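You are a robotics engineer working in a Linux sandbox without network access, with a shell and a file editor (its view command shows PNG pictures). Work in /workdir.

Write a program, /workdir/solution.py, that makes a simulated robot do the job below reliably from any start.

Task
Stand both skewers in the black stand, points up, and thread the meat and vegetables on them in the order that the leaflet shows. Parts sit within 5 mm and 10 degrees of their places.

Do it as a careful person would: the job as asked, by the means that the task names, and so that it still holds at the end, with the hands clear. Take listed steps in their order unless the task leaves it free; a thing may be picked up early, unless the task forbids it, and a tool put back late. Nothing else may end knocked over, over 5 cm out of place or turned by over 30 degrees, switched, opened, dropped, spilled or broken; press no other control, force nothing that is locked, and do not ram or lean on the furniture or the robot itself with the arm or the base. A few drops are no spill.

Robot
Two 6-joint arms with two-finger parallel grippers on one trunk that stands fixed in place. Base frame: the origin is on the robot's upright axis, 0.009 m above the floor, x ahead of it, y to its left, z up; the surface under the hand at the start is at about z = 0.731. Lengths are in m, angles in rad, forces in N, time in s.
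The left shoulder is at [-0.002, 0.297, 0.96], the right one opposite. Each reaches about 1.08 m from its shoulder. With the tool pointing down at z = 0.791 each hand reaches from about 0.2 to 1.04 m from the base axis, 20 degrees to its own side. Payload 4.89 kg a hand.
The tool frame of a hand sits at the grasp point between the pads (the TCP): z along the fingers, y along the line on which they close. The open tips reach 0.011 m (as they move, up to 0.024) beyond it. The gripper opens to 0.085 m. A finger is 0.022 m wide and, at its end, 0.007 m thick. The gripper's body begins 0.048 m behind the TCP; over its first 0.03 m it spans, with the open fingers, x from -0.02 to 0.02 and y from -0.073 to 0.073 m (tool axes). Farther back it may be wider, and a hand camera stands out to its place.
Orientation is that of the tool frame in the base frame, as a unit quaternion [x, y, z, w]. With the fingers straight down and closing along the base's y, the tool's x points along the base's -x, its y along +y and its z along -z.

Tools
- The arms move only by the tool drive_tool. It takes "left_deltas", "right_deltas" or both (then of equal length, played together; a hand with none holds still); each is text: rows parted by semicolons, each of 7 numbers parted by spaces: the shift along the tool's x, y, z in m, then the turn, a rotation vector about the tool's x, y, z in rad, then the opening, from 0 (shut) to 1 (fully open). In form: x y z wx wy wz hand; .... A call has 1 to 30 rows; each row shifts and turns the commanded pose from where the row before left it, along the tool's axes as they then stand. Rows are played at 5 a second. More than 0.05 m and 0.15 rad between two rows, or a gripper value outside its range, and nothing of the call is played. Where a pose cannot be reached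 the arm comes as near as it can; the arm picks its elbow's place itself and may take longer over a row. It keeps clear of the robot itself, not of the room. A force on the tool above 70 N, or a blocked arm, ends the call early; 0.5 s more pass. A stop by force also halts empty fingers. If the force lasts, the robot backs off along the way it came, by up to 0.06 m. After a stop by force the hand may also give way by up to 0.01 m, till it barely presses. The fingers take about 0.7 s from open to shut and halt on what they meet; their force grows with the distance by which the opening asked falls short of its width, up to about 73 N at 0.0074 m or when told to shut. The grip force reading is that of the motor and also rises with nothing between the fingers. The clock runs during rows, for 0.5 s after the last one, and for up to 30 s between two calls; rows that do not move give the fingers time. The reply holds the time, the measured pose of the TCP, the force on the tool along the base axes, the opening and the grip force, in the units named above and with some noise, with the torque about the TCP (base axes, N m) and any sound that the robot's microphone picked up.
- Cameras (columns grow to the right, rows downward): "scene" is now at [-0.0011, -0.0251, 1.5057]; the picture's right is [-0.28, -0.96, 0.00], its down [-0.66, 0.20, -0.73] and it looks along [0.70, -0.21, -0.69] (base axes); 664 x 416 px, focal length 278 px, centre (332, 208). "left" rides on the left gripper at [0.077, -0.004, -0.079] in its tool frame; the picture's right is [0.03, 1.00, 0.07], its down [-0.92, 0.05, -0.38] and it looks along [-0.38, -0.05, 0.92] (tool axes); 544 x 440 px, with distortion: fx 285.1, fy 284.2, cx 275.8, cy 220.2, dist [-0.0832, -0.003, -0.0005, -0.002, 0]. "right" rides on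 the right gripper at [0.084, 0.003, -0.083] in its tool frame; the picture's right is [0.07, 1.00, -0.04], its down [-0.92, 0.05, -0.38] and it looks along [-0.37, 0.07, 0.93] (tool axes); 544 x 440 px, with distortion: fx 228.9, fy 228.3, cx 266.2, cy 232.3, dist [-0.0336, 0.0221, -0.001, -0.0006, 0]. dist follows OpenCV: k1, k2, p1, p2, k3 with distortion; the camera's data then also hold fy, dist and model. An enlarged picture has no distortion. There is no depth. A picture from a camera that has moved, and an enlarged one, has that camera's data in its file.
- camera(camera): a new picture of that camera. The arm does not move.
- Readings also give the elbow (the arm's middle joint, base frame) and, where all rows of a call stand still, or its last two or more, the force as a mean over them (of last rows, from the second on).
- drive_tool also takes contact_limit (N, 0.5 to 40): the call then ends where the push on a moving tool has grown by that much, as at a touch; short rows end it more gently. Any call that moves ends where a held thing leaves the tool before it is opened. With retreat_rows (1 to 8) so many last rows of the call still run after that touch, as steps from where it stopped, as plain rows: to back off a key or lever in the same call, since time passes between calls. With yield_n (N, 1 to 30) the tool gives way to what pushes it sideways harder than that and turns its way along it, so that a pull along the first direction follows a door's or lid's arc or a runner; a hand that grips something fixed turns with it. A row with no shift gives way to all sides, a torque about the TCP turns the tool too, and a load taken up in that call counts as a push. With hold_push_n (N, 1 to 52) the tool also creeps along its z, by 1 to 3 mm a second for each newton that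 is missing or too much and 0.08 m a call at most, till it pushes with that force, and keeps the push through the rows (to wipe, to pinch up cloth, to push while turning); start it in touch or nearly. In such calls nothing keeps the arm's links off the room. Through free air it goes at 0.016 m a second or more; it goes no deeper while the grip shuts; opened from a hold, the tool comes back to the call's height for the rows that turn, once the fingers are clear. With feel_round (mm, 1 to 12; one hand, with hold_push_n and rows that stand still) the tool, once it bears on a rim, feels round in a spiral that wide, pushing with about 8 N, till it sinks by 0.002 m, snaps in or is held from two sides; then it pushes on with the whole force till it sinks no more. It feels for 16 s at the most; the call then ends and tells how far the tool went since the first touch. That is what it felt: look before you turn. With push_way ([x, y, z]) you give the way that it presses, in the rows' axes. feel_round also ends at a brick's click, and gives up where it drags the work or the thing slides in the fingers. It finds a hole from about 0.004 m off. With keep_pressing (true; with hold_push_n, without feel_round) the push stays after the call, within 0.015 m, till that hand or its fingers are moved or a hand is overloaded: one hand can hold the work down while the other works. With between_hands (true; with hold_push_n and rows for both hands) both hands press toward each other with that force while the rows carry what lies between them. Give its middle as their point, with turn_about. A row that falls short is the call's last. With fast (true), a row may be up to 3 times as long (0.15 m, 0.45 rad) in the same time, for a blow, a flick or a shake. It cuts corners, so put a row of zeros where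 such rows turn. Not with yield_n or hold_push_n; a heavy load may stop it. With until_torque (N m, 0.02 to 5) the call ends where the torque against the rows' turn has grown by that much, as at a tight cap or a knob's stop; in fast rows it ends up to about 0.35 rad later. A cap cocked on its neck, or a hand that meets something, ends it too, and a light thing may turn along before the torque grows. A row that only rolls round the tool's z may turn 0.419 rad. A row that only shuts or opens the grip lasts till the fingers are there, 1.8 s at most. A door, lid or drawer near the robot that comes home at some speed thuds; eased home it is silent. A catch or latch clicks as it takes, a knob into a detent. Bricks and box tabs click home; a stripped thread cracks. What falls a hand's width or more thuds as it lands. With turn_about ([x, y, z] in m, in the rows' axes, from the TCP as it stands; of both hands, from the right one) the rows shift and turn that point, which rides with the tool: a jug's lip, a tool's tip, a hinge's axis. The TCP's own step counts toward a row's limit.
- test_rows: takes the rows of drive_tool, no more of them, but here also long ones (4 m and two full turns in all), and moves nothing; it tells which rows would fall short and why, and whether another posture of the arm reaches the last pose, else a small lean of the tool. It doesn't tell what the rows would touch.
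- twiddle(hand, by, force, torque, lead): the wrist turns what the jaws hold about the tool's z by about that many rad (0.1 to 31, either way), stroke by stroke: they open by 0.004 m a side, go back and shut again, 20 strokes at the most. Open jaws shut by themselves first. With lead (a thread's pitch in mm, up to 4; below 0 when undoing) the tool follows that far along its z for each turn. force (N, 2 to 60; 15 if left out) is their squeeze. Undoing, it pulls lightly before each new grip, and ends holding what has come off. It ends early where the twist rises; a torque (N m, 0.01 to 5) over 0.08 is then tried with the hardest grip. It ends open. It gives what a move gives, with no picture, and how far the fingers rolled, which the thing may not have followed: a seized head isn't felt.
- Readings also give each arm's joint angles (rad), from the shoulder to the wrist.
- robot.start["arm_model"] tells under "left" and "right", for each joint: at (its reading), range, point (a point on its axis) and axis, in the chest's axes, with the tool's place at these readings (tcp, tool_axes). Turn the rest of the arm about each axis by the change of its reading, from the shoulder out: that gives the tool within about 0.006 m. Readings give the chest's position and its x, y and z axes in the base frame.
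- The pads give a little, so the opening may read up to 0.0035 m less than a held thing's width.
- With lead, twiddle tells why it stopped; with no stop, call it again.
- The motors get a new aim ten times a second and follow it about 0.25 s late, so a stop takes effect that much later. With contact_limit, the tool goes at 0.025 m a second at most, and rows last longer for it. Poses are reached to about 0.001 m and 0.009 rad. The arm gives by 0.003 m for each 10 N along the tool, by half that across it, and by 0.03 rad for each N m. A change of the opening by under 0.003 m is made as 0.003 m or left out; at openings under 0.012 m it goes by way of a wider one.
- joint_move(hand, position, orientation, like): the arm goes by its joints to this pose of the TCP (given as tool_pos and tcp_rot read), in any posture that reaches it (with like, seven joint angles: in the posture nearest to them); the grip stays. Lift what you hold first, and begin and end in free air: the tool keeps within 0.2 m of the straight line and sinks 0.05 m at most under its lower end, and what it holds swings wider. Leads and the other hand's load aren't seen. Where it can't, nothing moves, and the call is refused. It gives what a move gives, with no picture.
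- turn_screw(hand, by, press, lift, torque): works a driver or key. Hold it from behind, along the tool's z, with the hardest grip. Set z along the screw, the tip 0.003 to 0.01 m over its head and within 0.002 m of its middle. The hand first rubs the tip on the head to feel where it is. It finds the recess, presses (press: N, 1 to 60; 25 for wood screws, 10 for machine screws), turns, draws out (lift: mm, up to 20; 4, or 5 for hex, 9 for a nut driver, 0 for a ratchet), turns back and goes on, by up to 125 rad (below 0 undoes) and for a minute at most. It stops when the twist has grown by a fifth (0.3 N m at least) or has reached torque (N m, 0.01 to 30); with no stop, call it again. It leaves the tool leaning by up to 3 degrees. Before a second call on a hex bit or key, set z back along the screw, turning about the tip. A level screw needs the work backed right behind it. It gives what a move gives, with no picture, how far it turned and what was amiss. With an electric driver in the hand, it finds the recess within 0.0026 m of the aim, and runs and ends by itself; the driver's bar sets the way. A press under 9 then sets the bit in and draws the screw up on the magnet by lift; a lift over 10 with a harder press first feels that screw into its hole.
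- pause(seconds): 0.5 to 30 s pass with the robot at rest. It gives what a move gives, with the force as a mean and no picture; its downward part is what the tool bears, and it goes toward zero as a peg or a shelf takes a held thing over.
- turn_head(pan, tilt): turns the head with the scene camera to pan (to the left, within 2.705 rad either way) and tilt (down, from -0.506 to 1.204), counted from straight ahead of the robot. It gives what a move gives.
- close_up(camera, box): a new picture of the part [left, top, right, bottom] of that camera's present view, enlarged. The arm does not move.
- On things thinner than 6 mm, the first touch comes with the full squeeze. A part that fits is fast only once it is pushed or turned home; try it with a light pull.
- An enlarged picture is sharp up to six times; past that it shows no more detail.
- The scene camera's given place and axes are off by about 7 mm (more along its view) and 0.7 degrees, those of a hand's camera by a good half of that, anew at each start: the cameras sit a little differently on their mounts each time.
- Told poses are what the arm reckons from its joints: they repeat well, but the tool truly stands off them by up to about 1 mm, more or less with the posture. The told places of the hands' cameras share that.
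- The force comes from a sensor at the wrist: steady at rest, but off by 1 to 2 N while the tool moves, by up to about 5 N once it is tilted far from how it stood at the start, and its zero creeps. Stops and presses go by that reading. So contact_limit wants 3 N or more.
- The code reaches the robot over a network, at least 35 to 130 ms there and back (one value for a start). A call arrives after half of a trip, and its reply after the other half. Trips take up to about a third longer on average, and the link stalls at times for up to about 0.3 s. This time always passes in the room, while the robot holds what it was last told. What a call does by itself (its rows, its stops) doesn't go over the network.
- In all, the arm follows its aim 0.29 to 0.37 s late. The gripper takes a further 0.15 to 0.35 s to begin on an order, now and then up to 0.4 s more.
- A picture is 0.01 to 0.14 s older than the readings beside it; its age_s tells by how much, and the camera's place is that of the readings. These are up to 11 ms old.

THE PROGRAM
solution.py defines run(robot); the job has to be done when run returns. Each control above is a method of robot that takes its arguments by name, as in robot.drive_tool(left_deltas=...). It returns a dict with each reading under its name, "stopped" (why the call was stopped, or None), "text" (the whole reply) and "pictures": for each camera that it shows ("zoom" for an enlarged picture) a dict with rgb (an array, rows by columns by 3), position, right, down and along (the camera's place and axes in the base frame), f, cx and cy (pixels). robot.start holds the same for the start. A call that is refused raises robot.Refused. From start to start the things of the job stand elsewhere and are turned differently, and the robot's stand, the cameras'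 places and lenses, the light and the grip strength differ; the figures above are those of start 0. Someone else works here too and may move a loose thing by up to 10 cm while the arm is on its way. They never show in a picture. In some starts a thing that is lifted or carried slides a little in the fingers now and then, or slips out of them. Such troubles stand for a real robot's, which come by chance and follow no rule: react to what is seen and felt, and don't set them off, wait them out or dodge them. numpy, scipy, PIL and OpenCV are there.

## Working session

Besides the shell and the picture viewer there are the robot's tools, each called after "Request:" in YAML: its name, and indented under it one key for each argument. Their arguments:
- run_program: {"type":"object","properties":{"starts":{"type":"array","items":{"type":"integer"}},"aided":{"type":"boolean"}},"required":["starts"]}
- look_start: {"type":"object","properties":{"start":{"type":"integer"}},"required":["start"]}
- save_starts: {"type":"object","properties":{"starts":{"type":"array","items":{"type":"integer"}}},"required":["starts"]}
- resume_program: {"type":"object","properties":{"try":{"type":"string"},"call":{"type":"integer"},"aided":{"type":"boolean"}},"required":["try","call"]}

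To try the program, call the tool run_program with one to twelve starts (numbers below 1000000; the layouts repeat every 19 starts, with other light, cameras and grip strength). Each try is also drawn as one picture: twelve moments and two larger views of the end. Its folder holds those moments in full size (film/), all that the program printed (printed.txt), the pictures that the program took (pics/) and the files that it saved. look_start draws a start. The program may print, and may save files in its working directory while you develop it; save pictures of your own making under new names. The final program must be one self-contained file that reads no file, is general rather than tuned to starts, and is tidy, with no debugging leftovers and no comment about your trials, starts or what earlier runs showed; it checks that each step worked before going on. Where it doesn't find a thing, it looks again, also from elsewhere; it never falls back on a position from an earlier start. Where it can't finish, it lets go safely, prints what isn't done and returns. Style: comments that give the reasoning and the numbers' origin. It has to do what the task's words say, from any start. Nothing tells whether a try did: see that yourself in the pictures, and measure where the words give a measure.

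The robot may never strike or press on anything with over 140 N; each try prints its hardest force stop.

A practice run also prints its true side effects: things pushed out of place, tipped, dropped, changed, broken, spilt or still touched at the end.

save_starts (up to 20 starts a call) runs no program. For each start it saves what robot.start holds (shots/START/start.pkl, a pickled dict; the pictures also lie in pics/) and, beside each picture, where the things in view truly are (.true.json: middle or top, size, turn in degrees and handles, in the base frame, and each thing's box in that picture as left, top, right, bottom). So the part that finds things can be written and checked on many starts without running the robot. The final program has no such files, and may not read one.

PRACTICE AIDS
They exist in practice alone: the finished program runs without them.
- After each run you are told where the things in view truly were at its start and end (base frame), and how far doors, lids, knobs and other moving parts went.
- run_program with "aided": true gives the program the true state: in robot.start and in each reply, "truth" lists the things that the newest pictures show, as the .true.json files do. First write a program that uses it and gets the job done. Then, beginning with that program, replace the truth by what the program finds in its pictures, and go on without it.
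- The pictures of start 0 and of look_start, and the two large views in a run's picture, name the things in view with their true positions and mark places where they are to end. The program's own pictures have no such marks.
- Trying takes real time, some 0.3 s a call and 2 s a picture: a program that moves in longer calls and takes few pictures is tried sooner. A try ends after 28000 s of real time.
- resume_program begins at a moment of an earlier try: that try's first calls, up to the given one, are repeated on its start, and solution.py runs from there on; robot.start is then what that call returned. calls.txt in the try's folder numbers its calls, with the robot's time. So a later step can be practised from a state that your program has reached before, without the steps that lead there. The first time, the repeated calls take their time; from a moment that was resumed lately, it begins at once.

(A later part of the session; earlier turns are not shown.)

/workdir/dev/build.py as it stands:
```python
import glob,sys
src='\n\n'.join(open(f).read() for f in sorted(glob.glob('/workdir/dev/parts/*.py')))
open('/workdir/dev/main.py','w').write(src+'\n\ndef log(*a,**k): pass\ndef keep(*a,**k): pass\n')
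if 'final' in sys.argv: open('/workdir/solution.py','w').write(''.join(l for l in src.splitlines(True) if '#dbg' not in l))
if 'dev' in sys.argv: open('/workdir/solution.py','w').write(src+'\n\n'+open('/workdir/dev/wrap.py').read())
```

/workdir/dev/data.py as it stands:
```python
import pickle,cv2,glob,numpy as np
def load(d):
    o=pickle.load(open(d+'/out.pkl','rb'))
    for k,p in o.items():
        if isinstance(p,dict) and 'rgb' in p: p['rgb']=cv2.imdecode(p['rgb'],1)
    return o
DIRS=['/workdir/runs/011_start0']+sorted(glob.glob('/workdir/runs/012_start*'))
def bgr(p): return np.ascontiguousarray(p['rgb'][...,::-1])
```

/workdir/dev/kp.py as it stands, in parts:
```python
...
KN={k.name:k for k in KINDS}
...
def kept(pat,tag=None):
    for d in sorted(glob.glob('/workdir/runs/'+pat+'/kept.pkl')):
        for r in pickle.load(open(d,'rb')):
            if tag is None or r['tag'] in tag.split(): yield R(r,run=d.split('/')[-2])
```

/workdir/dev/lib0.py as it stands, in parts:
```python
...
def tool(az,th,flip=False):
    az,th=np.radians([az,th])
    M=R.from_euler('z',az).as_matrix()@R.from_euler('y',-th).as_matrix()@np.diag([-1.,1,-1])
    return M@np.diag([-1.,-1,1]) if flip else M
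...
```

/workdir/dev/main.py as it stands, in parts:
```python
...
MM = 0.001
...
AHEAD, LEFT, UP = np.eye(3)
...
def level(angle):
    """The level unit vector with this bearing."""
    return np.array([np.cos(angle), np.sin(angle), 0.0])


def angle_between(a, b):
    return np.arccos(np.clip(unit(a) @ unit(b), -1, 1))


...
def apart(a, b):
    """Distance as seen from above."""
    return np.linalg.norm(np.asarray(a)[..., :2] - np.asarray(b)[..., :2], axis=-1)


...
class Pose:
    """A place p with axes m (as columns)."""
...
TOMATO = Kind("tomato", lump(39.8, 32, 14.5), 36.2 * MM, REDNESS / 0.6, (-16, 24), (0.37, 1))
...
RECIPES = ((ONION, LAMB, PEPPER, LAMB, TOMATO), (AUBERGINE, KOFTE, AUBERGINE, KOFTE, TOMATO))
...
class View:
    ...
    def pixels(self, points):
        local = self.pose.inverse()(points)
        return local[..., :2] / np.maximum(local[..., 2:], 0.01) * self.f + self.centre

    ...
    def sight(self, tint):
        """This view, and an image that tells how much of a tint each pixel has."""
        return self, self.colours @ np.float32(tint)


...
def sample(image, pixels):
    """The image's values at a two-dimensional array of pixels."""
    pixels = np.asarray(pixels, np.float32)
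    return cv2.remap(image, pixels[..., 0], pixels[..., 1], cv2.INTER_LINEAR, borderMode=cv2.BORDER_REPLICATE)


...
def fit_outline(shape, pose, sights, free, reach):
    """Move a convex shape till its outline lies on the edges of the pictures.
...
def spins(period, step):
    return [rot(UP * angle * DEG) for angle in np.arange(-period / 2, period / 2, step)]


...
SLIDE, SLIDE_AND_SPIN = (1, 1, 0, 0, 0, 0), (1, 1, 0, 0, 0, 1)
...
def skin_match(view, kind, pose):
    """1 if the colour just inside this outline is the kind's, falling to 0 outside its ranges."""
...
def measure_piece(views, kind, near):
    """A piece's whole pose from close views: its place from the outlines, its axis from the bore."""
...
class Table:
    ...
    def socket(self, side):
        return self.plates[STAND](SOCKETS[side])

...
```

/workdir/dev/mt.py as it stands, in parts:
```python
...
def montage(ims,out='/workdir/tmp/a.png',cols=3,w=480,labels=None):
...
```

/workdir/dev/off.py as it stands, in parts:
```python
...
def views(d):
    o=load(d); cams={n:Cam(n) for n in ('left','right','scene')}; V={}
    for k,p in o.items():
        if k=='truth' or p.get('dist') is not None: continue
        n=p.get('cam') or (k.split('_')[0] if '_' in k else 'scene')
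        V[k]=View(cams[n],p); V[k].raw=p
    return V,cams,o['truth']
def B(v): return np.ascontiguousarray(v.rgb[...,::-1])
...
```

```bash
cd /workdir && ls dev runs | head -150; cat dev/kp.py dev/ih3.py dev/st1.py dev/tr3.py dev/tr4.py dev/pl1.py dev/mt.py
```

```text
dev:
__pycache__
build.py
cal.pkl
cal1.py
cal2.py
cal3.py
cmp.py
col.py
d1.py
d2.py
d3.py
data.py
des.py
gp.py
gp2.py
gp3.py
gp4.py
gp5.py
ih1.py
ih2.py
ih3.py
kp.py
lf.py
lib0.py
lib1.py
main.py
mt.py
off.py
parts
parts_ctx3
parts_ctx4
pc1.py
pc2.py
pc3.py
pl1.py
plot.py
rs.py
sk1.py
sk2.py
sk3.py
sk4.py
sk9.py
skc.pkl
st1.py
st2.py
sv1.py
sv2.py
sv3.py
t1.py
tr1.py
tr2.py
tr3.py
tr4.py
v1.py
v2.py
wrap.py

runs:
002_start1
003_start0
004_start0
006_start0
007_start0
008_start0
009_start0
010_start0
011_start0
011_start1
011_start11
011_start16
011_start18
011_start21
011_start3
011_start4
011_start5
011_start8
012_start1
012_start11
012_start16
012_start18
012_start3
012_start4
012_start5
012_start8
013_start6
014_start10
014_start12
014_start13
014_start14
014_start15
014_start17
014_start28
014_start6
014_start7
015_start0
016_start0
017_start0
018_start0
019_start0
020_start0
021_start0
022_start0
022_start1
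022_start3
023_start102
023_start106
024_start1
024_start106
025_start1
026_start1
027_start106
027_start110
027_start113
027_start117
028_start200
028_start201
028_start202
028_start203
028_start204
028_start205
029_start106
029_start203
029_start207
030_start203
031_start203
031_start207
032_start106
032_start203
033_start106
033_start110
033_start117
033_start203
033_start204
from off import *
def back(v):
    if isinstance(v,list): return [back(x) for x in v]
    if not isinstance(v,dict) or '_' not in v: return v
    k=v['_']
    if k=='pose': return Pose(v['p'],v['m'])
    if k=='piece': return Piece(KN[v['kind']],back(v['pose']),v['score'])
    if k=='view':
        m=v['m']; w=View(Cam(v['cam']),dict(rgb=cv2.imdecode(v['rgb'],1),position=v['p'],right=m[:,0],down=m[:,1],along=m[:,2],f=v['f'],cx=v['c'][0]+.5,cy=v['c'][1]+.5)); w.truth=v['truth']; return w
    if k=='table':
        t=Table(); t.z=v['z']; t.plates={p:back(x) for p,x in zip((STAND,REST,LARGE_BOARD,SMALL_BOARD),v['plates']) if x}; t.leaflet_feet=v['feet']; t.skewers=back(v['skewers']); t.pieces=back(v['pieces']); t.stacks={s:list(RECIPES[s][:n]) for s,n in v['stacks'].items()}; return t
KN={k.name:k for k in KINDS}
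class R(dict):
    def __getattr__(s,k): s[k]=back(s[k]); return s[k]
def kept(pat,tag=None):
    for d in sorted(glob.glob('/workdir/runs/'+pat+'/kept.pkl')):
        for r in pickle.load(open(d,'rb')):
            if tag is None or r['tag'] in tag.split(): yield R(r,run=d.split('/')[-2])
from kp import *
import collections,main
rng=np.random.default_rng(0)
def meas(v,K,P,f,close):
    tint=K.tint-2*K.tint.mean()
    sight=v.sight(tint)
    if close: 
        size = 2 * int(close * MM * v.scale(P.p)) + 1; sight=(v,cv2.morphologyEx(sight[1], cv2.MORPH_CLOSE, cv2.getStructuringElement(cv2.MORPH_ELLIPSE, (size, size))))
    pose,fit=max((fit_outline(K.shape,P+f*s*MM,[sight],(1,1,1,0,0,K.square),4*MM) for s in (0,-4,4,-8,8)),key=lambda x:x[1])
    return pose,fit
RR=list(kept('028*','taken carried hover'))+list(kept('023*','taken carried hover'))
np.set_printoptions(precision=1)
for close in (0,2.5):
  S=collections.defaultdict(list)
  for r in RR:
    K=KN[r.kind]; P=r.tool@r.grip; f=unit(np.cross(r.tool.m[:,1],P.axis)); A=np.array([-f,r.tool.m[:,1],P.axis])
    pose,fit=meas(r.view,K,P+(r.tag!='taken')*(f*rng.uniform(-7,7)+UP*rng.uniform(-5,10))*MM,f,close)
    c=A@(pose.p-P.p)/MM
    if r.tag=='taken': c0=c; S[K.name,'taken'].append([*c,fit]); continue
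    if '203' in r.run and K is TOMATO: print('lost %.2f'%fit,end=' '); continue
    S[K.name,r.tag].append([*(c-c0),fit])
  print()
  for K in KINDS: print(K.name[:4],*['%s %s %.2f'%(t[:3],np.abs(np.array(S[K.name,t])[:,:3]).max(0),np.array(S[K.name,t])[:,3].min()) for t in ('taken','carried','hover')])
from kp import *
import collections
def top_score(v,t,side,n):
    K=RECIPES[side][n]; c=t.socket(side)+UP*(GUARD[1]+sum(k.height for k in RECIPES[side][:n])+K.height/2)
    sight=close_sight(v,K,c)
    pose,fit=max((fit_outline(K.shape,Pose(c,m),[sight],(0,1,0,0,0,K.square),3*MM) for m in spins(90,30 if K.square else 90)),key=lambda f:f[1])
    return fit,skin_match(v,K,pose),pose
if __name__=='__main__':
  P=collections.defaultdict(list);N=collections.defaultdict(list); ims=[]
  for r in list(kept('028*','survey'))+list(kept('023*','survey')):
    t=r.table; v=r.stack
    for side in (0,1):
        s=t.socket(side); on=[x for x in v.truth if apart(x['centre'],s)<.01]
        sk=any('steel' in x['name'] for x in on) or len(on)>0; n=sum(kind_of(x) is not None for x in on)
        if n==0: (P if sk else N)['sk'].append('%.2f'%skewer_plane(v,Pose(s),4*MM,0.19)[1])
        if not sk: continue
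        if n: P[side,n-1].append('%.2f*%.1f'%top_score(v,t,side,n-1)[:2])
        if n<5: N[side,n].append('%.2f*%.1f'%top_score(v,t,side,n)[:2])
    if sum(map(len,t.stacks.values())) in(6,) : ims.append(B(v)[:,130:-130])
  for k in P: print(k,'P',*sorted(set(P[k]),key=eval)[:7],'  N',*sorted(set(N[k]),key=eval)[-5:])
  montage(ims[:6],cols=3,w=400)
import pickle,glob,sys,numpy as np
from scipy.spatial.transform import Rotation as Ro
for d in sorted(glob.glob('../runs/'+sys.argv[1])):
    try: T=pickle.load(open(d+'/trace.pkl','rb')); L=open(d+'/log.txt').read().split('\n')
    except Exception: continue
    print(d[-12:],end=': ')
    for i,l in enumerate(L):
        w=l.split()
        if len(w)<3: continue
        if w[1]=='inspect': cur=w[2]
        if w[1]=='last': arm=w[3]
        if w[1]=='plane' and w[2]!='scene': arm=w[2]; cur='steel'
        if w[1] in('pinched','shut'): t0=float(w[0]); F=w[4]
        if w[1] in('in','held'):
            out=[]; c0=None
            for r in T:
                if t0-.05<=r['t']<=float(w[0])+.05 and arm+'_tool_pos' in r:
                    p=np.array(r[arm+'_tool_pos']); m=Ro.from_quat(r[arm+'_tcp_rot']).as_matrix()
                    c=sorted([t for t in r.get('truth') or [] if cur in t['name']],key=lambda t:np.linalg.norm(t['centre']-p))
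                    if not c: continue
                    c=(c[0]['centre']-p)@m*1000
                    if c0 is None: c0=c
                    else: out.append(np.linalg.norm(c-c0))
            print(cur[:3],F,'/'.join('%.0f'%o for o in out) if out and max(out)>1.6 else '-',end='; ')
    print()
import pickle,glob,sys,numpy as np
for d in sorted(glob.glob('../runs/'+sys.argv[1])):
    try: T=pickle.load(open(d+'/trace.pkl','rb'))
    except Exception: continue
    known=[]; first=None; H=None
    for r in T:
        if 'left_tool_pos' in r: H=np.array([r['left_tool_pos'],r['right_tool_pos']])
        for t in r.get('truth') or []:
            c=np.array(t['centre'])
            if not any(n==t['name'] and np.linalg.norm(c-p)<.004 for n,p in known):
                known.append((t['name'],c)); dist=np.linalg.norm(H-c,axis=1).min()
                if r['t']>10 and dist>.06 and sum(n==t['name'] for n,p in known)>(1 if t['name'][:3] in('ske','red','gre','veg','mea') else 2): print(d[-12:],r['t'],r['call'],t['name'],c,'%.2f'%dist)
from off import *
from data import DIRS
class Rb: start=pickle.load(open('/workdir/shots/0/start.pkl','rb'))
arms=[Arm(Rb,'left'),Arm(Rb,'right')]
def world(d,trace=True):
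    V,cams,T=cviews(d); t=Table(); t.z=tz(T)
    if d in NEW and trace: t.trace_leaflets(matched_features([v for k,v in V.items() if '_cal' in k or k in('cards','tile1')]))
    for n,P in (('stand',STAND),('rest',REST),('vegetable',LARGE_BOARD),('meat',SMALL_BOARD)):
        for x in T:
            if n in x['name']: t.plates[P]=Pose(at_height(x['centre'],t.z),rot(UP*((x['yaw'])%180-90)*DEG))
    P=find_plate(V['tile1'],STAND,t.z)[0][0]; cams['scene'].error.p-=(P.p-t.plates[STAND].p)@V['tile1'].told.m
    t.note_loose_things([V['tile%d'%i] for i in range(3)])
    return V,T,t
if __name__=='__main__':
  for d in DIRS+NEW:
    V,T,t=world(d); t0=time.time(); s=d[-7:]+' sk%d'%len(t.skewers)
    for side in (0,1):
        best=[]
        for sk in t.skewers:
          for a in arms:
            h=hold_on_skewer(t,a,sk); w=h and way_into_socket(t,a,side,h.pose.inverse()@sk)
            if w: best.append((h.cost+w.cost,a.name[0],h.cost,bearing(w.pose.axis)/DEG,sk))
        if not best: s+=' NOSK'; t.stacks[side]=[]; continue
        b=min(best,key=lambda b:b[0]); s+=' %.0f%s(%.0f,%d)'%b[:4]; t.skewers.remove(b[4]); t.stacks[side]=[]
    t.skewers=[]
    for layer in range(5):
        for side in (0,1):
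            K=RECIPES[side][layer]; c=[p for p in t.pieces if p.kind is K]; p=max(c,key=lambda p:p.score,default=None); best=[]
            if not p or p.score<0.45: s+=' MISS'+K.name; t.stacks[side].append(K); continue
            for a in arms:
                h=cheapest(holds_on_piece(t,a,p)); w=h and way_onto_skewer(t,a,side,K,h.pose.inverse()@p.pose)
                if w: best.append((h.cost+w.cost,K.name[:3],a.name[0],h.cost,w.cost))
            s+=' %s:%s%.0f+%.0f'%min(best)[1:] if best else ' %s:NONE%s'%(K.name,p.pose.p[:2])
            t.pieces=[q for q in t.pieces if apart(q.pose.p,p.pose.p)>0.025]; t.stacks[side].append(K)
    print(s,'%.1fs'%(time.time()-t0),flush=True)
import cv2,sys,glob,numpy as np,os
def montage(ims,out='/workdir/tmp/a.png',cols=3,w=480,labels=None):
    cells=[]
    for k,im in enumerate(ims):
        lab=labels[k] if labels else None
        if isinstance(im,str): lab=lab or os.path.basename(im)[:-4]; im=cv2.imread(im)
        if im.ndim==2: im=cv2.cvtColor(im,cv2.COLOR_GRAY2BGR)
        im=cv2.resize(im,(w,int(w*im.shape[0]/im.shape[1])),interpolation=cv2.INTER_AREA if im.shape[1]>w else cv2.INTER_CUBIC)
        if lab: cv2.putText(im,lab,(3,13),0,0.42,(0,0,0),3);cv2.putText(im,lab,(3,13),0,0.42,(0,255,255),1)
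        cells.append(im)
    H=max(c.shape[0] for c in cells); rows=-(-len(cells)//cols)
    o=np.zeros((rows*H,cols*w,3),np.uint8)
    for k,c in enumerate(cells): o[k//cols*H:k//cols*H+c.shape[0],k%cols*w:k%cols*w+w]=c
    if os.path.exists(out): os.remove(out)
    cv2.imwrite(out,o)
if __name__=='__main__':
    montage(sys.argv[3:],cols=int(sys.argv[1]),w=int(sys.argv[2]))
```

View /workdir/start0/pics/000_scene.png

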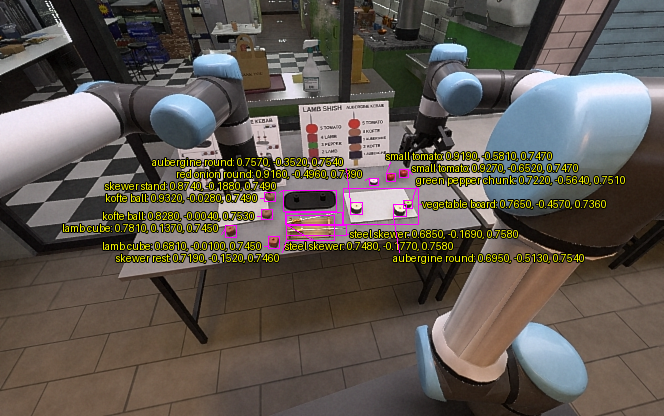

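```bash
cd /workdir/dev && cat off.py && cat > v3.py <<'E'
from kp import *
ims=[]
R_=list(kept('028_start200'))
s=[r for r in R_ if r.tag=='survey']
ims+=[B(s[0].wide),B(s[0].parts[1]),B(s[6].stack),B(s[7].stack)]
h=[r for r in R_ if r.tag=='hover']; t=[r for r in R_ if r.tag=='taken']; a=[r for r in R_ if r.tag=='after']
ims+=[B(t[4].before),B(t[4].view),B(h[4].far),B(h[4].view),B(a[4].view)]
i=[r for r in R_ if r.tag=='insert'][0]; k=[r for r in R_ if r.tag=='take_skewer'][0]
ims+=[B(k.views[1]),B(i.near),B(i.view)]
montage(ims,cols=4,w=400)
E
python v3.py; cat ../runs/028_start200/log.txt | grep -v pinch | head -70
```

```text
import pickle,glob,sys,time
from main import *
from data import load
from mt import montage
np.set_printoptions(precision=2,suppress=True,linewidth=200)
class Cam:
    def __init__(s,name): s.name=name; s.error=Pose(np.zeros(3)); s.arm=None if name=='scene' else name
def views(d):
    o=load(d); cams={n:Cam(n) for n in ('left','right','scene')}; V={}
    for k,p in o.items():
        if k=='truth' or p.get('dist') is not None: continue
        n=p.get('cam') or (k.split('_')[0] if '_' in k else 'scene')
        V[k]=View(cams[n],p); V[k].raw=p
    return V,cams,o['truth']
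def B(v): return np.ascontiguousarray(v.rgb[...,::-1])
NEW=sorted(glob.glob('/workdir/runs/014_start*'))
def cviews(d):
    V,cams,T=views(d); E=pickle.load(open('/workdir/dev/cal.pkl','rb')).get(d)
    if E:
        for n,c in cams.items(): c.error=Pose(*E[n])
    return V,cams,T
def rectv(v,O,a,b,lim,s,gamma=1,grid=0):
    uu=lim[0]+np.arange(int((lim[1]-lim[0])*s))/s; vv=lim[3]-np.arange(int((lim[3]-lim[2])*s))/s
    X=O+uu[None,:,None]*a*MM+vv[:,None,None]*b*MM; uv=v.pixels(X).astype(np.float32)
    im=(255*(cv2.remap(B(v),uv[...,0],uv[...,1],cv2.INTER_CUBIC)/255.)**gamma).astype(np.uint8)
    if grid:
      for u in range(-500,501,grid):
        x=int((u-lim[0])*s); cv2.putText(im,str(u),(x-10,12),0,0.33,(0,255,255))
        for w in range(-500,501,grid):
            y=int((lim[3]-w)*s); cv2.circle(im,(x,y),1,(0,0,255),-1); cv2.putText(im,str(w),(0,y+4),0,0.33,(0,255,255))
    return im
def tz(T): return min(t['foot_top_z'][0] for t in T if t['tilt']==0)
def kind_of(t): return next((k for k in KINDS if k.name in t['name']),None)
def overlay(v,X,half,items,size=220,gamma=1):
    "crop about point X with outlines of point clouds"
    u=v.pixels(X); s=size/(2*half*v.scale(X)); A=np.array([[s,0,size/2-s*u[0]],[0,s,size/2-s*u[1]]])
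    im=(255*(cv2.warpAffine(B(v),A,(size,size),flags=cv2.INTER_CUBIC)/255.)**gamma).astype(np.uint8)
    for pts,col in zip(items,itertools.cycle([(255,255,0),(0,255,0),(255,0,255)])):
        for p in v.pixels(outline(v,pts,36)[0] if len(pts)>3 else pts): cv2.circle(im,tuple(np.rint((A[:,:2]@p+A[:,2])*8).astype(int).tolist()),7,col,-1,cv2.LINE_AA,3)
    return im
   5.4 stand 0.958 
  61.7 refused 3 it found no way there; nothing moved 
  64.0 refused 2 it found no way there; nothing moved 
  65.5 refused 1 it found no way there; nothing moved 
  66.8 refused 0 it found no way there; nothing moved 
  96.7 stand 0.766 
  96.7 ready 0.845 [ 0.885 -0.179  0.736] 131 ([-1.7 -4.5 18.1] [2.3 1.6 1.4] [ 1.9 -0.5 -2.3]) | err [ 1.  -0.4 -0.2] tilt 0
  96.7 stand 0.934 
  96.7 skewer seen 1.01 [ 0.786 -0.115  0.763] [-0.242 -0.97   0.   ] 
  96.7 skewer seen 0.996 [ 0.713 -0.104  0.763] [-0. -1.  0.] 
 112.6   plane right 2.25 0.277 0.495 0.135 0.92 
 112.6   plane right 4 0.326 0.306 0.247 0.896 
 112.6 skewer (0.92 0.896) 0.904 [-0.245 -0.97  -0.004] | err [-0.4 -1.4  2.3] tilt 90
 118.4 shut 0 0.0047 52 [-2.9 -1.8  0.2] 
 130.4 stand by right 0.559 [-1.7  2.1  0. ] 
 130.4 stand by scene 0.929 [ 1.9 -2.2  0. ] 
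 130.4   plane scene -3.5 0.966 0.125 0.309 0.722 
 130.4 held 0.722 [1.2 3.4 0. ] [-0.006  0.001  1.   ] | err [0.7 0.7 0.3] tilt 0
 135.8 inserted 0.821 [-2.8 -1.8  0.7] 
 144.2 stand 0.931 
 144.2 skewer seen 0.979 [ 0.713 -0.104  0.763] [-0. -1.  0.] 
 156.2   plane right 2.75 -0.169 0.125 0.0748 0.851 
 156.2   plane right 3.5 0.0172 0.00862 0.184 0.793 
 156.2 skewer (0.851 0.793) 0.868 [-0.    -1.    -0.002] | err [ 0.7 -0.6  0.4] tilt 90
 162.1 shut 0 0.0047 51.4 [-1.9 -0.6  0.4] 
 173.0 stand by right 0.716 [-1.7  2.3  0. ] 
 173.0 stand by scene 0.894 [ 2.  -2.5  0. ] 
 173.0   plane scene -1.5 1.5 -1.75 0.302 0.542 
 173.0 held 0.542 [ 0.607  1.296 -0.016] [0.008 0.009 1.   ] | err [0.9 1.5 0.2] tilt 0
 178.4 inserted 0.465 [-3.2 -2.4  0.7] 
 187.3 stand 0.925 
 200.6 inspect onion 0.92 0.942 [ 0.007 -0.004  1.   ] | err [ 0.  -0.9  1.6] tilt 0
 204.3 last look right 0.176 -5 0.964 [-0.211  0.347  0.   ] | err [-0.2 -0.5 -0.2] tilt 0
 259.6 stand by right 0.716 [-1.216  1.093  0.   ] 
 263.0 in hand 0.932 [-0.075 -0.057  0.   ] 1.5 | err [-0.1 -0.3 -0.1] tilt 0
 276.6 seated [-0.692 -0.174 -1.02 ] [-3.  -3.5 -0.7] 1 
 285.4 stand 0.899 
 294.4 inspect aubergine 0.921 0.816 [ 0.029 -0.035  0.999] | err [ 1.  -0.2  1.1] tilt 0
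 298.2 last look right 0.229 -25 0.96 [-0.266 -0.296  0.   ] | err [ 0.7 -0.5 -0.2] tilt 0
 346.3 stand by right 0.635 [-0.906  1.119  0.   ] 
 349.6 in hand 0.732 [-0.126 -0.108  0.   ] 0.8 | err [ 0.2 -0.  -0.1] tilt 0
 363.8 seated [ 0.164 -0.66  -1.1  ] [-3.2 -4.2  1.9] 1.8 
 372.3 stand 0.859 
 383.4 inspect lamb 0.854 0.813 [ 0.042 -0.012  0.999] | err [0.3 0.  0.3] tilt 0
 387.4 last look right 0.343 72.3 0.763 [-0.351 -0.129  0.   ] | err [-0.1 -0.1 -0.2] tilt 0
 443.5 stand by right 0.576 [-1.187  0.843  0.   ] 
 446.8 in hand 0.661 [0.68  0.138 0.   ] 1.4 | err [ 0.6 -0.1 -0.3] tilt 0
 460.6 seated [-0.5 -0.2 -1.6] [-3.2 -3.7  1.1] 1 
 469.1 stand 0.858 
 481.5 inspect kofte 0.926 0.829 [ 0.001 -0.046  0.999] | err [ 0.5 -0.1  0.9] tilt 0
 485.3 last look right 1.68 55 0.797 [0.04  0.073 0.   ] | err [ 0.6 -0.1 -0.2] tilt 0
 547.3 stand by right 0.59 [-1.143  1.415  0.   ] 
 550.5 in hand 0.56 [ 1.7 -0.4  0. ] 1.6 | err [ 2.1 -0.9 -0.5] tilt 0
 563.7 seated [ 1.281 -0.71  -0.21 ] [-3.1 -3.7  2.2] 1.9 
 572.2 stand 0.862 
 583.7 inspect pepper 0.932 0.697 [0.042 0.016 0.999] | err [-0.3  0.   0.9] tilt 0
 587.4 last look right 2.36 28.8 0.787 [0.169 0.434 0.   ] | err [-0.1  0.4 -0.2] tilt 0
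 633.4 stand by right 0.526 [-1.406  1.184  0.   ] 
 636.7 in hand 0.799 [-0.277 -0.443  0.   ] 2 | err [-0.5  0.  -0.5] tilt 0
 648.7 seated [-0.5 -0.2 -2.1] [-3.4 -4.2  1.8] 1.8 
 657.1 stand 0.86 
 669.0 inspect aubergine 0.7 0.762 [-0.026 -0.062  0.998] | err [1.1 0.1 0.2] tilt 0
 672.8 last look right 0.147 -5 0.953 [-0.908 -0.426  0.   ] | err [ 0.2 -0.4 -0.2] tilt 0
 754.0 stand by right 0.542 [-0.903  1.35   0.   ] 
 757.3 in hand 0.759 [-0.27  -0.372  0.   ] 1.7 | err [-0.3 -0.5  0.1] tilt 0
 769.5 seated [-0.328 -0.366 -0.202] [-3.7 -4.1  2.4] 1.7 
 777.7 stand 0.856 
 787.0 inspect lamb 0.847 0.804 [ 0.013 -0.022  1.   ] | err [0.5 0.  0.7] tilt 0
 790.8 last look right 0.307 1.51 0.758 [-0.612 -0.001  0.   ] | err [-0.1  0.  -0.2] tilt 0
 828.2 stand by right 0.494 [-1.412  1.127  0.   ] 
```

View /workdir/tmp/a.png

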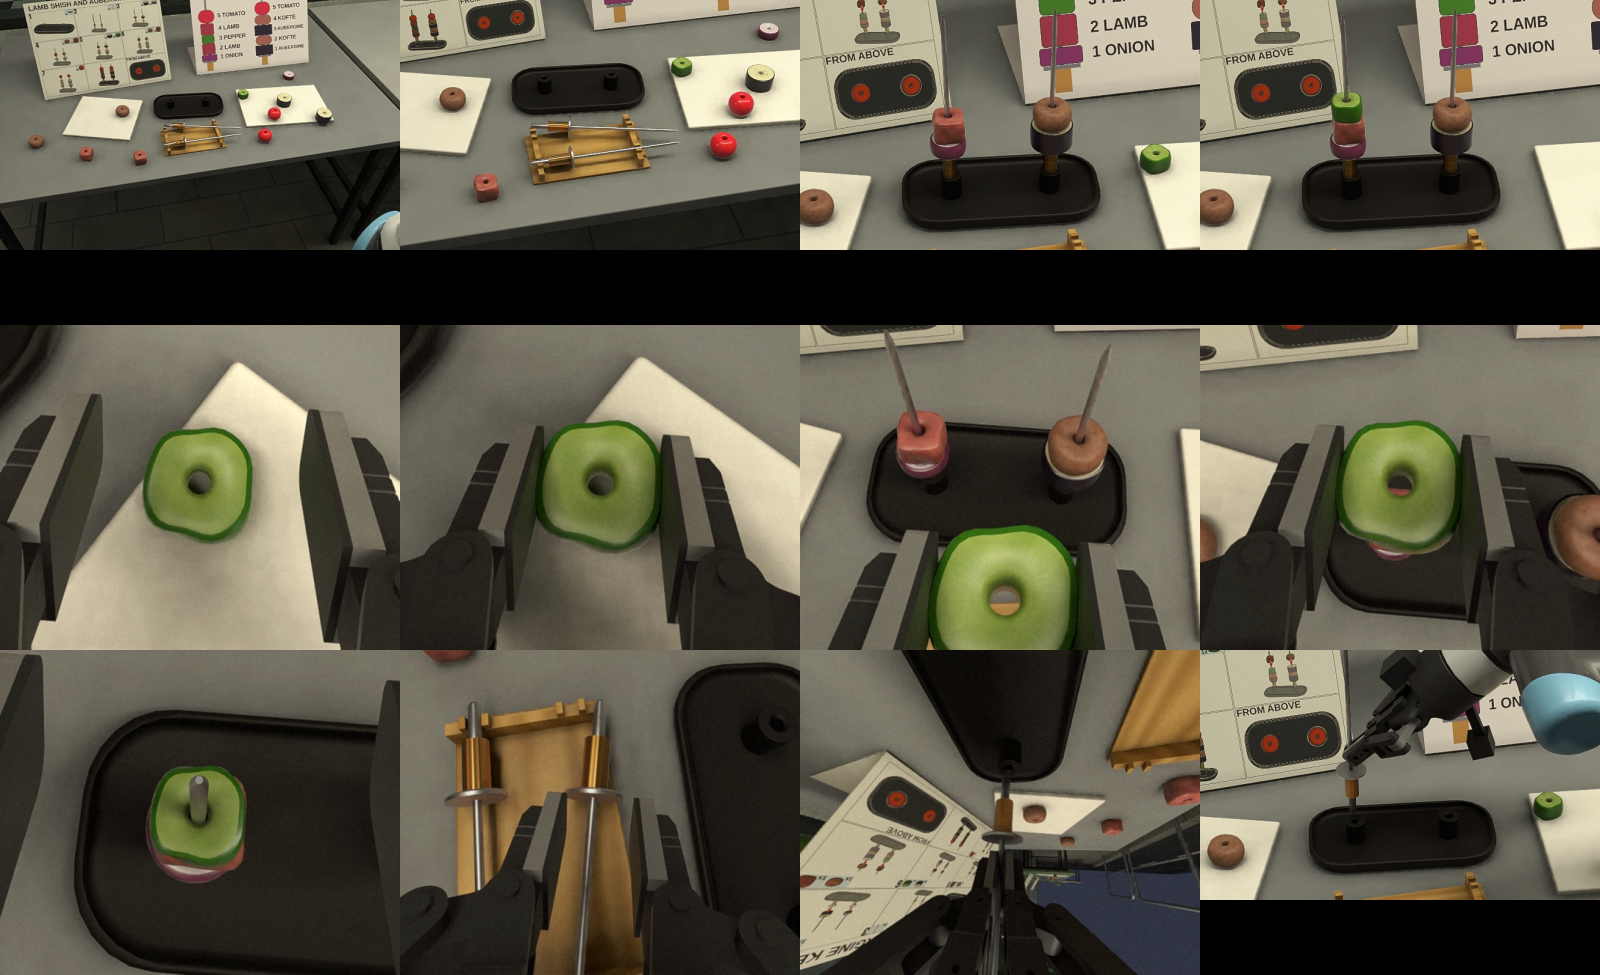

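```bash
cd /workdir/dev && cp -r parts parts_ctx6 && python build.py && cat > af1.py <<'E'
from kp import *
import collections
def sc(v,K,seat):
    c=seat+UP*K.height/2; sight=v.sight(K.tint-2*K.tint.mean())
    pose,fit=max((fit_outline(K.shape,Pose(c,m),[sight],SLIDE_AND_SPIN,4*MM) for m in spins(90,30 if K.square else 90)),key=lambda f:f[1])
    return fit,skin_match(v,K,pose)
P=collections.defaultdict(list);N=collections.defaultdict(list)
for pat in ('028*','023*'):
  for r in kept(pat,'after survey'):
    if r.tag=='survey': t=r.table; continue
    K=KN[r.kind]; side=int(np.argmin([apart(t.socket(s),r.seat) for s in (0,1)])); n=len(t.stacks[side])
    if '203' in r.run and K is TOMATO: continue
    P[side,n].append('%.2f*%.1f'%sc(r.view,K,r.seat-UP*K.height))
    if n<4: N[side,n+1].append('%.2f*%.1f'%sc(r.view,RECIPES[side][n+1],r.seat))
for k in sorted(P): print(k,'P',*sorted(P[k],key=eval)[:6],'  N',*sorted(N[k],key=lambda s:float(s[:4]))[-5:])
E
python af1.py; python ih3.py 2>&1 | head -8; grep -n "strength" ../runs/033_start106/solution.py | head; grep -c missed ../runs/02*/log.txt | grep -v ":0"
```

```text
(0, 0) P 0.86*0.7 0.79*1.0 0.81*1.0 0.81*1.0 0.87*1.0 0.89*1.0   N
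(0, 1) P 0.63*1.0 0.84*0.8 0.71*1.0 0.72*1.0 0.77*1.0 0.78*1.0   N 0.39*0.0 0.39*0.0 0.40*0.1 0.41*0.0 0.43*0.0
(0, 2) P 0.72*1.0 0.73*1.0 0.73*1.0 0.76*1.0 0.77*1.0   N 0.19*0.0 0.27*0.0 0.28*0.0 0.30*0.0 0.37*0.0
(0, 3) P 0.70*1.0 0.76*1.0 0.77*1.0 0.78*1.0 0.78*1.0   N 0.29*0.0 0.33*1.0 0.36*0.0 0.37*0.0 0.40*0.0
(0, 4) P 0.92*1.0 0.94*1.0 0.95*1.0 0.98*1.0   N 0.18*0.0 0.20*0.0 0.22*0.0 0.24*0.0 0.27*0.0
(1, 0) P 0.37*1.0 0.40*1.0 0.40*1.0 0.40*1.0 0.41*1.0 0.43*1.0   N
(1, 1) P 0.73*1.0 0.75*1.0 0.78*1.0 0.79*1.0 0.80*1.0 0.82*1.0   N 0.69*0.0 0.69*0.0 0.72*0.0 0.72*0.0 0.78*0.0
(1, 2) P 0.39*1.0 0.41*1.0 0.41*1.0 0.42*1.0 0.44*1.0 0.49*1.0   N 0.24*0.2 0.24*0.1 0.26*0.1 0.27*0.0 0.28*0.2
(1, 3) P 0.73*1.0 0.78*1.0 0.79*1.0 0.81*1.0 0.82*1.0 0.82*1.0   N 0.59*0.0 0.60*0.0 0.61*0.0 0.68*0.0 0.73*0.0
(1, 4) P 0.78*1.0 0.85*1.0 0.86*1.0 0.98*1.0   N 0.50*0.0 0.50*0.0 0.51*0.0 0.52*0.0 0.56*0.0
lost 0.06 lost 0.13 lost 0.12 lost 0.10 
onio tak [0.5 0.3 1.9] 0.91 car [0.4 0.4 1.3] 0.91 hov [0.7 0.3 0.9] 0.90
lamb tak [1.3 0.7 2.9] 0.60 car [0.9 0.6 2.8] 0.68 hov [1.1 0.8 2.5] 0.70
pepp tak [0.6 0.3 1.8] 0.78 car [0.4 0.2 0.9] 0.78 hov [0.4 0.3 1.3] 0.72
toma tak [0.3 0.6 1. ] 0.50 car [0.7 0.2 0.6] 0.68 hov [0.3 0.6 0.5] 0.63
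aube tak [1.7 1.1 7.9] 0.95 car [0.6 0.4 0.3] 0.95 hov [0.3 0.3 0.5] 0.95
koft tak [0.4 0.9 1.7] 0.48 car [ 5.1  0.5 15.7] 0.46 hov [0.3 0.5 0.6] 0.59
lost 0.17 lost 0.13 lost 0.11 lost 0.09 
5:    for a in c.arms: c.park(a); a.jaws(0); a.strength=a.feel(); print('%.0f'%a.strength,a.width,end=' '); a.jaws(.06)
6:    if a.strength<15: return
```

```bash
cd /workdir/dev && cat > rv1.py <<'E'
from kp import *
import collections
S=collections.defaultdict(list)
t0=time.time()
for r in list(kept('028*','inspect'))+list(kept('023*','inspect')):
    g=r.guess
    for K in KINDS:
        if K is g.kind or skin_match(r.views[0],K,g.pose)>0.05: S[g.kind.name,K.name].append(measure_piece(r.views,K,g.pose.p).score)
for K in KINDS: print(K.name,'own min %.2f'%min(S[K.name,K.name]),*['%s %.2f'%(L.name,max(S[K.name,L.name])) for L in KINDS if L is not K and S[K.name,L.name]])
print(time.time()-t0)
# lean of standing skewers
for r in kept('028*','hover'):
    T=r.view.truth; st=[t for t in T if 'stand' in t['name']]; sk=[t for t in T if 'steel' in t['name'] and apart(t['centre'],r.point)<.02]
    if st and sk:
        s=st[0]; c=np.array(sk[0]['centre']); print('%.0f'%(apart(c,s['centre'])*1000-55),sk[0]['tilt'],((r.point-c)[:2]*1000).round(0),end=' | ')
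E
python rv1.py
```

```text
onion own min 0.92 lamb 0.05 aubergine 0.27 kofte 0.14
lamb own min 0.62 onion 0.37 tomato 0.27 aubergine 0.12 kofte 0.30
pepper own min 0.64 aubergine 0.20
tomato own min 0.39 aubergine 0.00 kofte 0.00
aubergine own min 0.74 pepper 0.17
kofte own min 0.78 lamb 0.44 aubergine 0.21
12.406882047653198
0 0 [ 0. -1.] | -1 0 [ 1. -1.] | 0 0 [ 2. -1.] | -1 0 [ 1. -1.] | 0 0 [ 2. -0.] | -1 0 [ 1. -1.] | 0 0 [ 1. -1.] | -1 0 [ 1. -1.] | 0 0 [ 2. -1.] | -1 0 [ 1. -1.] | -0 0 [-0.  1.] | -0 0 [-0.  1.] | -1 0 [0. 0.] | 0 0 [ 1. -0.] | -1 0 [ 0. -0.] | 0 0 [ 1. -0.] | -1 0 [ 0. -0.] | 0 0 [ 1. -0.] | -1 0 [-0.  1.] | 0 0 [0. 1.] | -1 0 [ 0. -0.] | 0 0 [ 1. -1.] | 0 0 [-0. -1.] | 0 0 [-0. -1.] | 0 0 [ 1. -0.] | 0 0 [1. 0.] | 0 0 [-0. -1.] | 0 0 [ 0. -1.] | 0 0 [-1. -1.] | 0 0 [ 0. -1.] | 0 0 [-0. -1.] | 0 0 [ 0. -1.] | -0 0 [-0.  0.] | -0 0 [-0. -1.] | -0 0 [-0.  0.] | -0 0 [ 0. -0.] | -0 0 [-0.  0.] | -0 0 [-0. -0.] | -0 0 [0. 0.] | -0 0 [ 0. -1.] | -0 0 [0. 1.] | -0 0 [ 0. -0.] | 0 0 [1. 0.] | 0 0 [1. 0.] | 0 0 [-1.  0.] | 0 0 [1. 1.] | 0 0 [0. 0.] | 0 0 [1. 0.] | 0 0 [0. 0.] | 0 0 [0. 1.] | 0 0 [-0.  0.] | 0 0 [1. 1.] | 
```

```bash
cd /workdir/dev && cat > af2.py <<'E'
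from kp import *
import collections
def face(v,K,pose):
    ring=np.array([9*MM*level(a)+UP*K.height/2 for a in np.arange(24)*np.pi/12])
    c=np.median(sample(v.rgb,v.pixels(pose(ring))[None])[0],0); return c
P=collections.defaultdict(list);N=collections.defaultdict(list)
for pat in ('028*','023*'):
  last={}
  for r in kept(pat,'after survey hover taken'):
    if r.tag=='survey': t=r.table; continue
    K=KN[r.kind]
    if r.tag=='taken': ref=face(r.view,K,r.tool@r.grip); continue
    if r.tag=='hover': continue
    side=int(np.argmin([apart(t.socket(s),r.seat) for s in (0,1)])); n=len(t.stacks[side])
    if '203' in r.run and K is TOMATO: continue
    pose=Pose(r.seat-UP*K.height/2); c=face(r.view,K,pose)
    P[side,n].append((angle_between(ref,c)/DEG,c.sum()/ref.sum()))
    if n: c=face(last[side],K,pose); N[side,n].append((angle_between(ref,c)/DEG,c.sum()/ref.sum()))
    last[side]=r.view
for k in sorted(P): print(k,'P',*['%.1f/%.1f'%x for x in sorted(P[k])],'  N',*['%.1f/%.1f'%x for x in sorted(N[k])])
E
python af2.py
```

```text
(0, 0) P 0.2/1.0 0.4/1.1 0.4/1.1 0.6/1.1 0.7/0.9 0.9/1.0 2.0/0.9   N
(0, 1) P 0.3/1.0 0.4/1.0 0.7/1.0 1.0/1.1 1.3/1.3 3.5/1.0 8.7/0.7   N 9.9/1.2 10.3/1.5 12.1/1.6 13.7/2.3 15.4/1.9 15.8/1.8 20.1/1.7
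(0, 2) P 0.6/1.0 1.0/1.0 1.2/0.9 2.3/1.1 2.9/0.8   N 15.0/0.7 17.0/1.0 17.0/1.0 17.5/0.8 18.9/0.8
(0, 3) P 1.2/1.2 1.2/1.1 3.5/0.8 4.1/0.7 5.5/0.8   N 13.7/0.9 14.8/0.8 17.0/1.1 18.3/1.1 20.3/1.8
(0, 4) P 1.1/0.9 1.2/0.9 4.5/0.7 4.5/0.7   N 9.5/0.9 10.9/1.0 13.9/0.7 22.8/1.3
(1, 0) P 0.4/0.9 0.6/0.9 0.6/0.8 0.6/0.8 0.8/0.9 1.1/0.8   N
(1, 1) P 0.2/1.1 0.3/1.0 0.3/1.0 0.4/1.0 0.5/1.0 0.7/1.1   N 6.0/1.7 7.0/1.4 7.9/1.2 8.2/1.6 9.1/1.5 10.8/1.8
(1, 2) P 0.2/0.9 0.3/0.9 0.5/0.8 0.6/0.8 0.6/0.9 0.6/0.8   N 6.8/0.5 7.4/0.7 8.1/0.7 8.5/0.8 8.8/0.4 10.4/0.5
(1, 3) P 0.3/1.0 0.4/1.5 0.6/1.1 0.7/1.0 0.8/1.1 0.9/1.0   N 7.1/1.3 7.7/1.4 7.8/1.8 9.1/1.8 9.4/1.6 10.7/2.8
(1, 4) P 1.5/0.9 2.3/0.7 2.8/0.7 3.6/0.7   N 19.7/1.3 21.1/0.7 22.0/1.1 24.0/1.0
```

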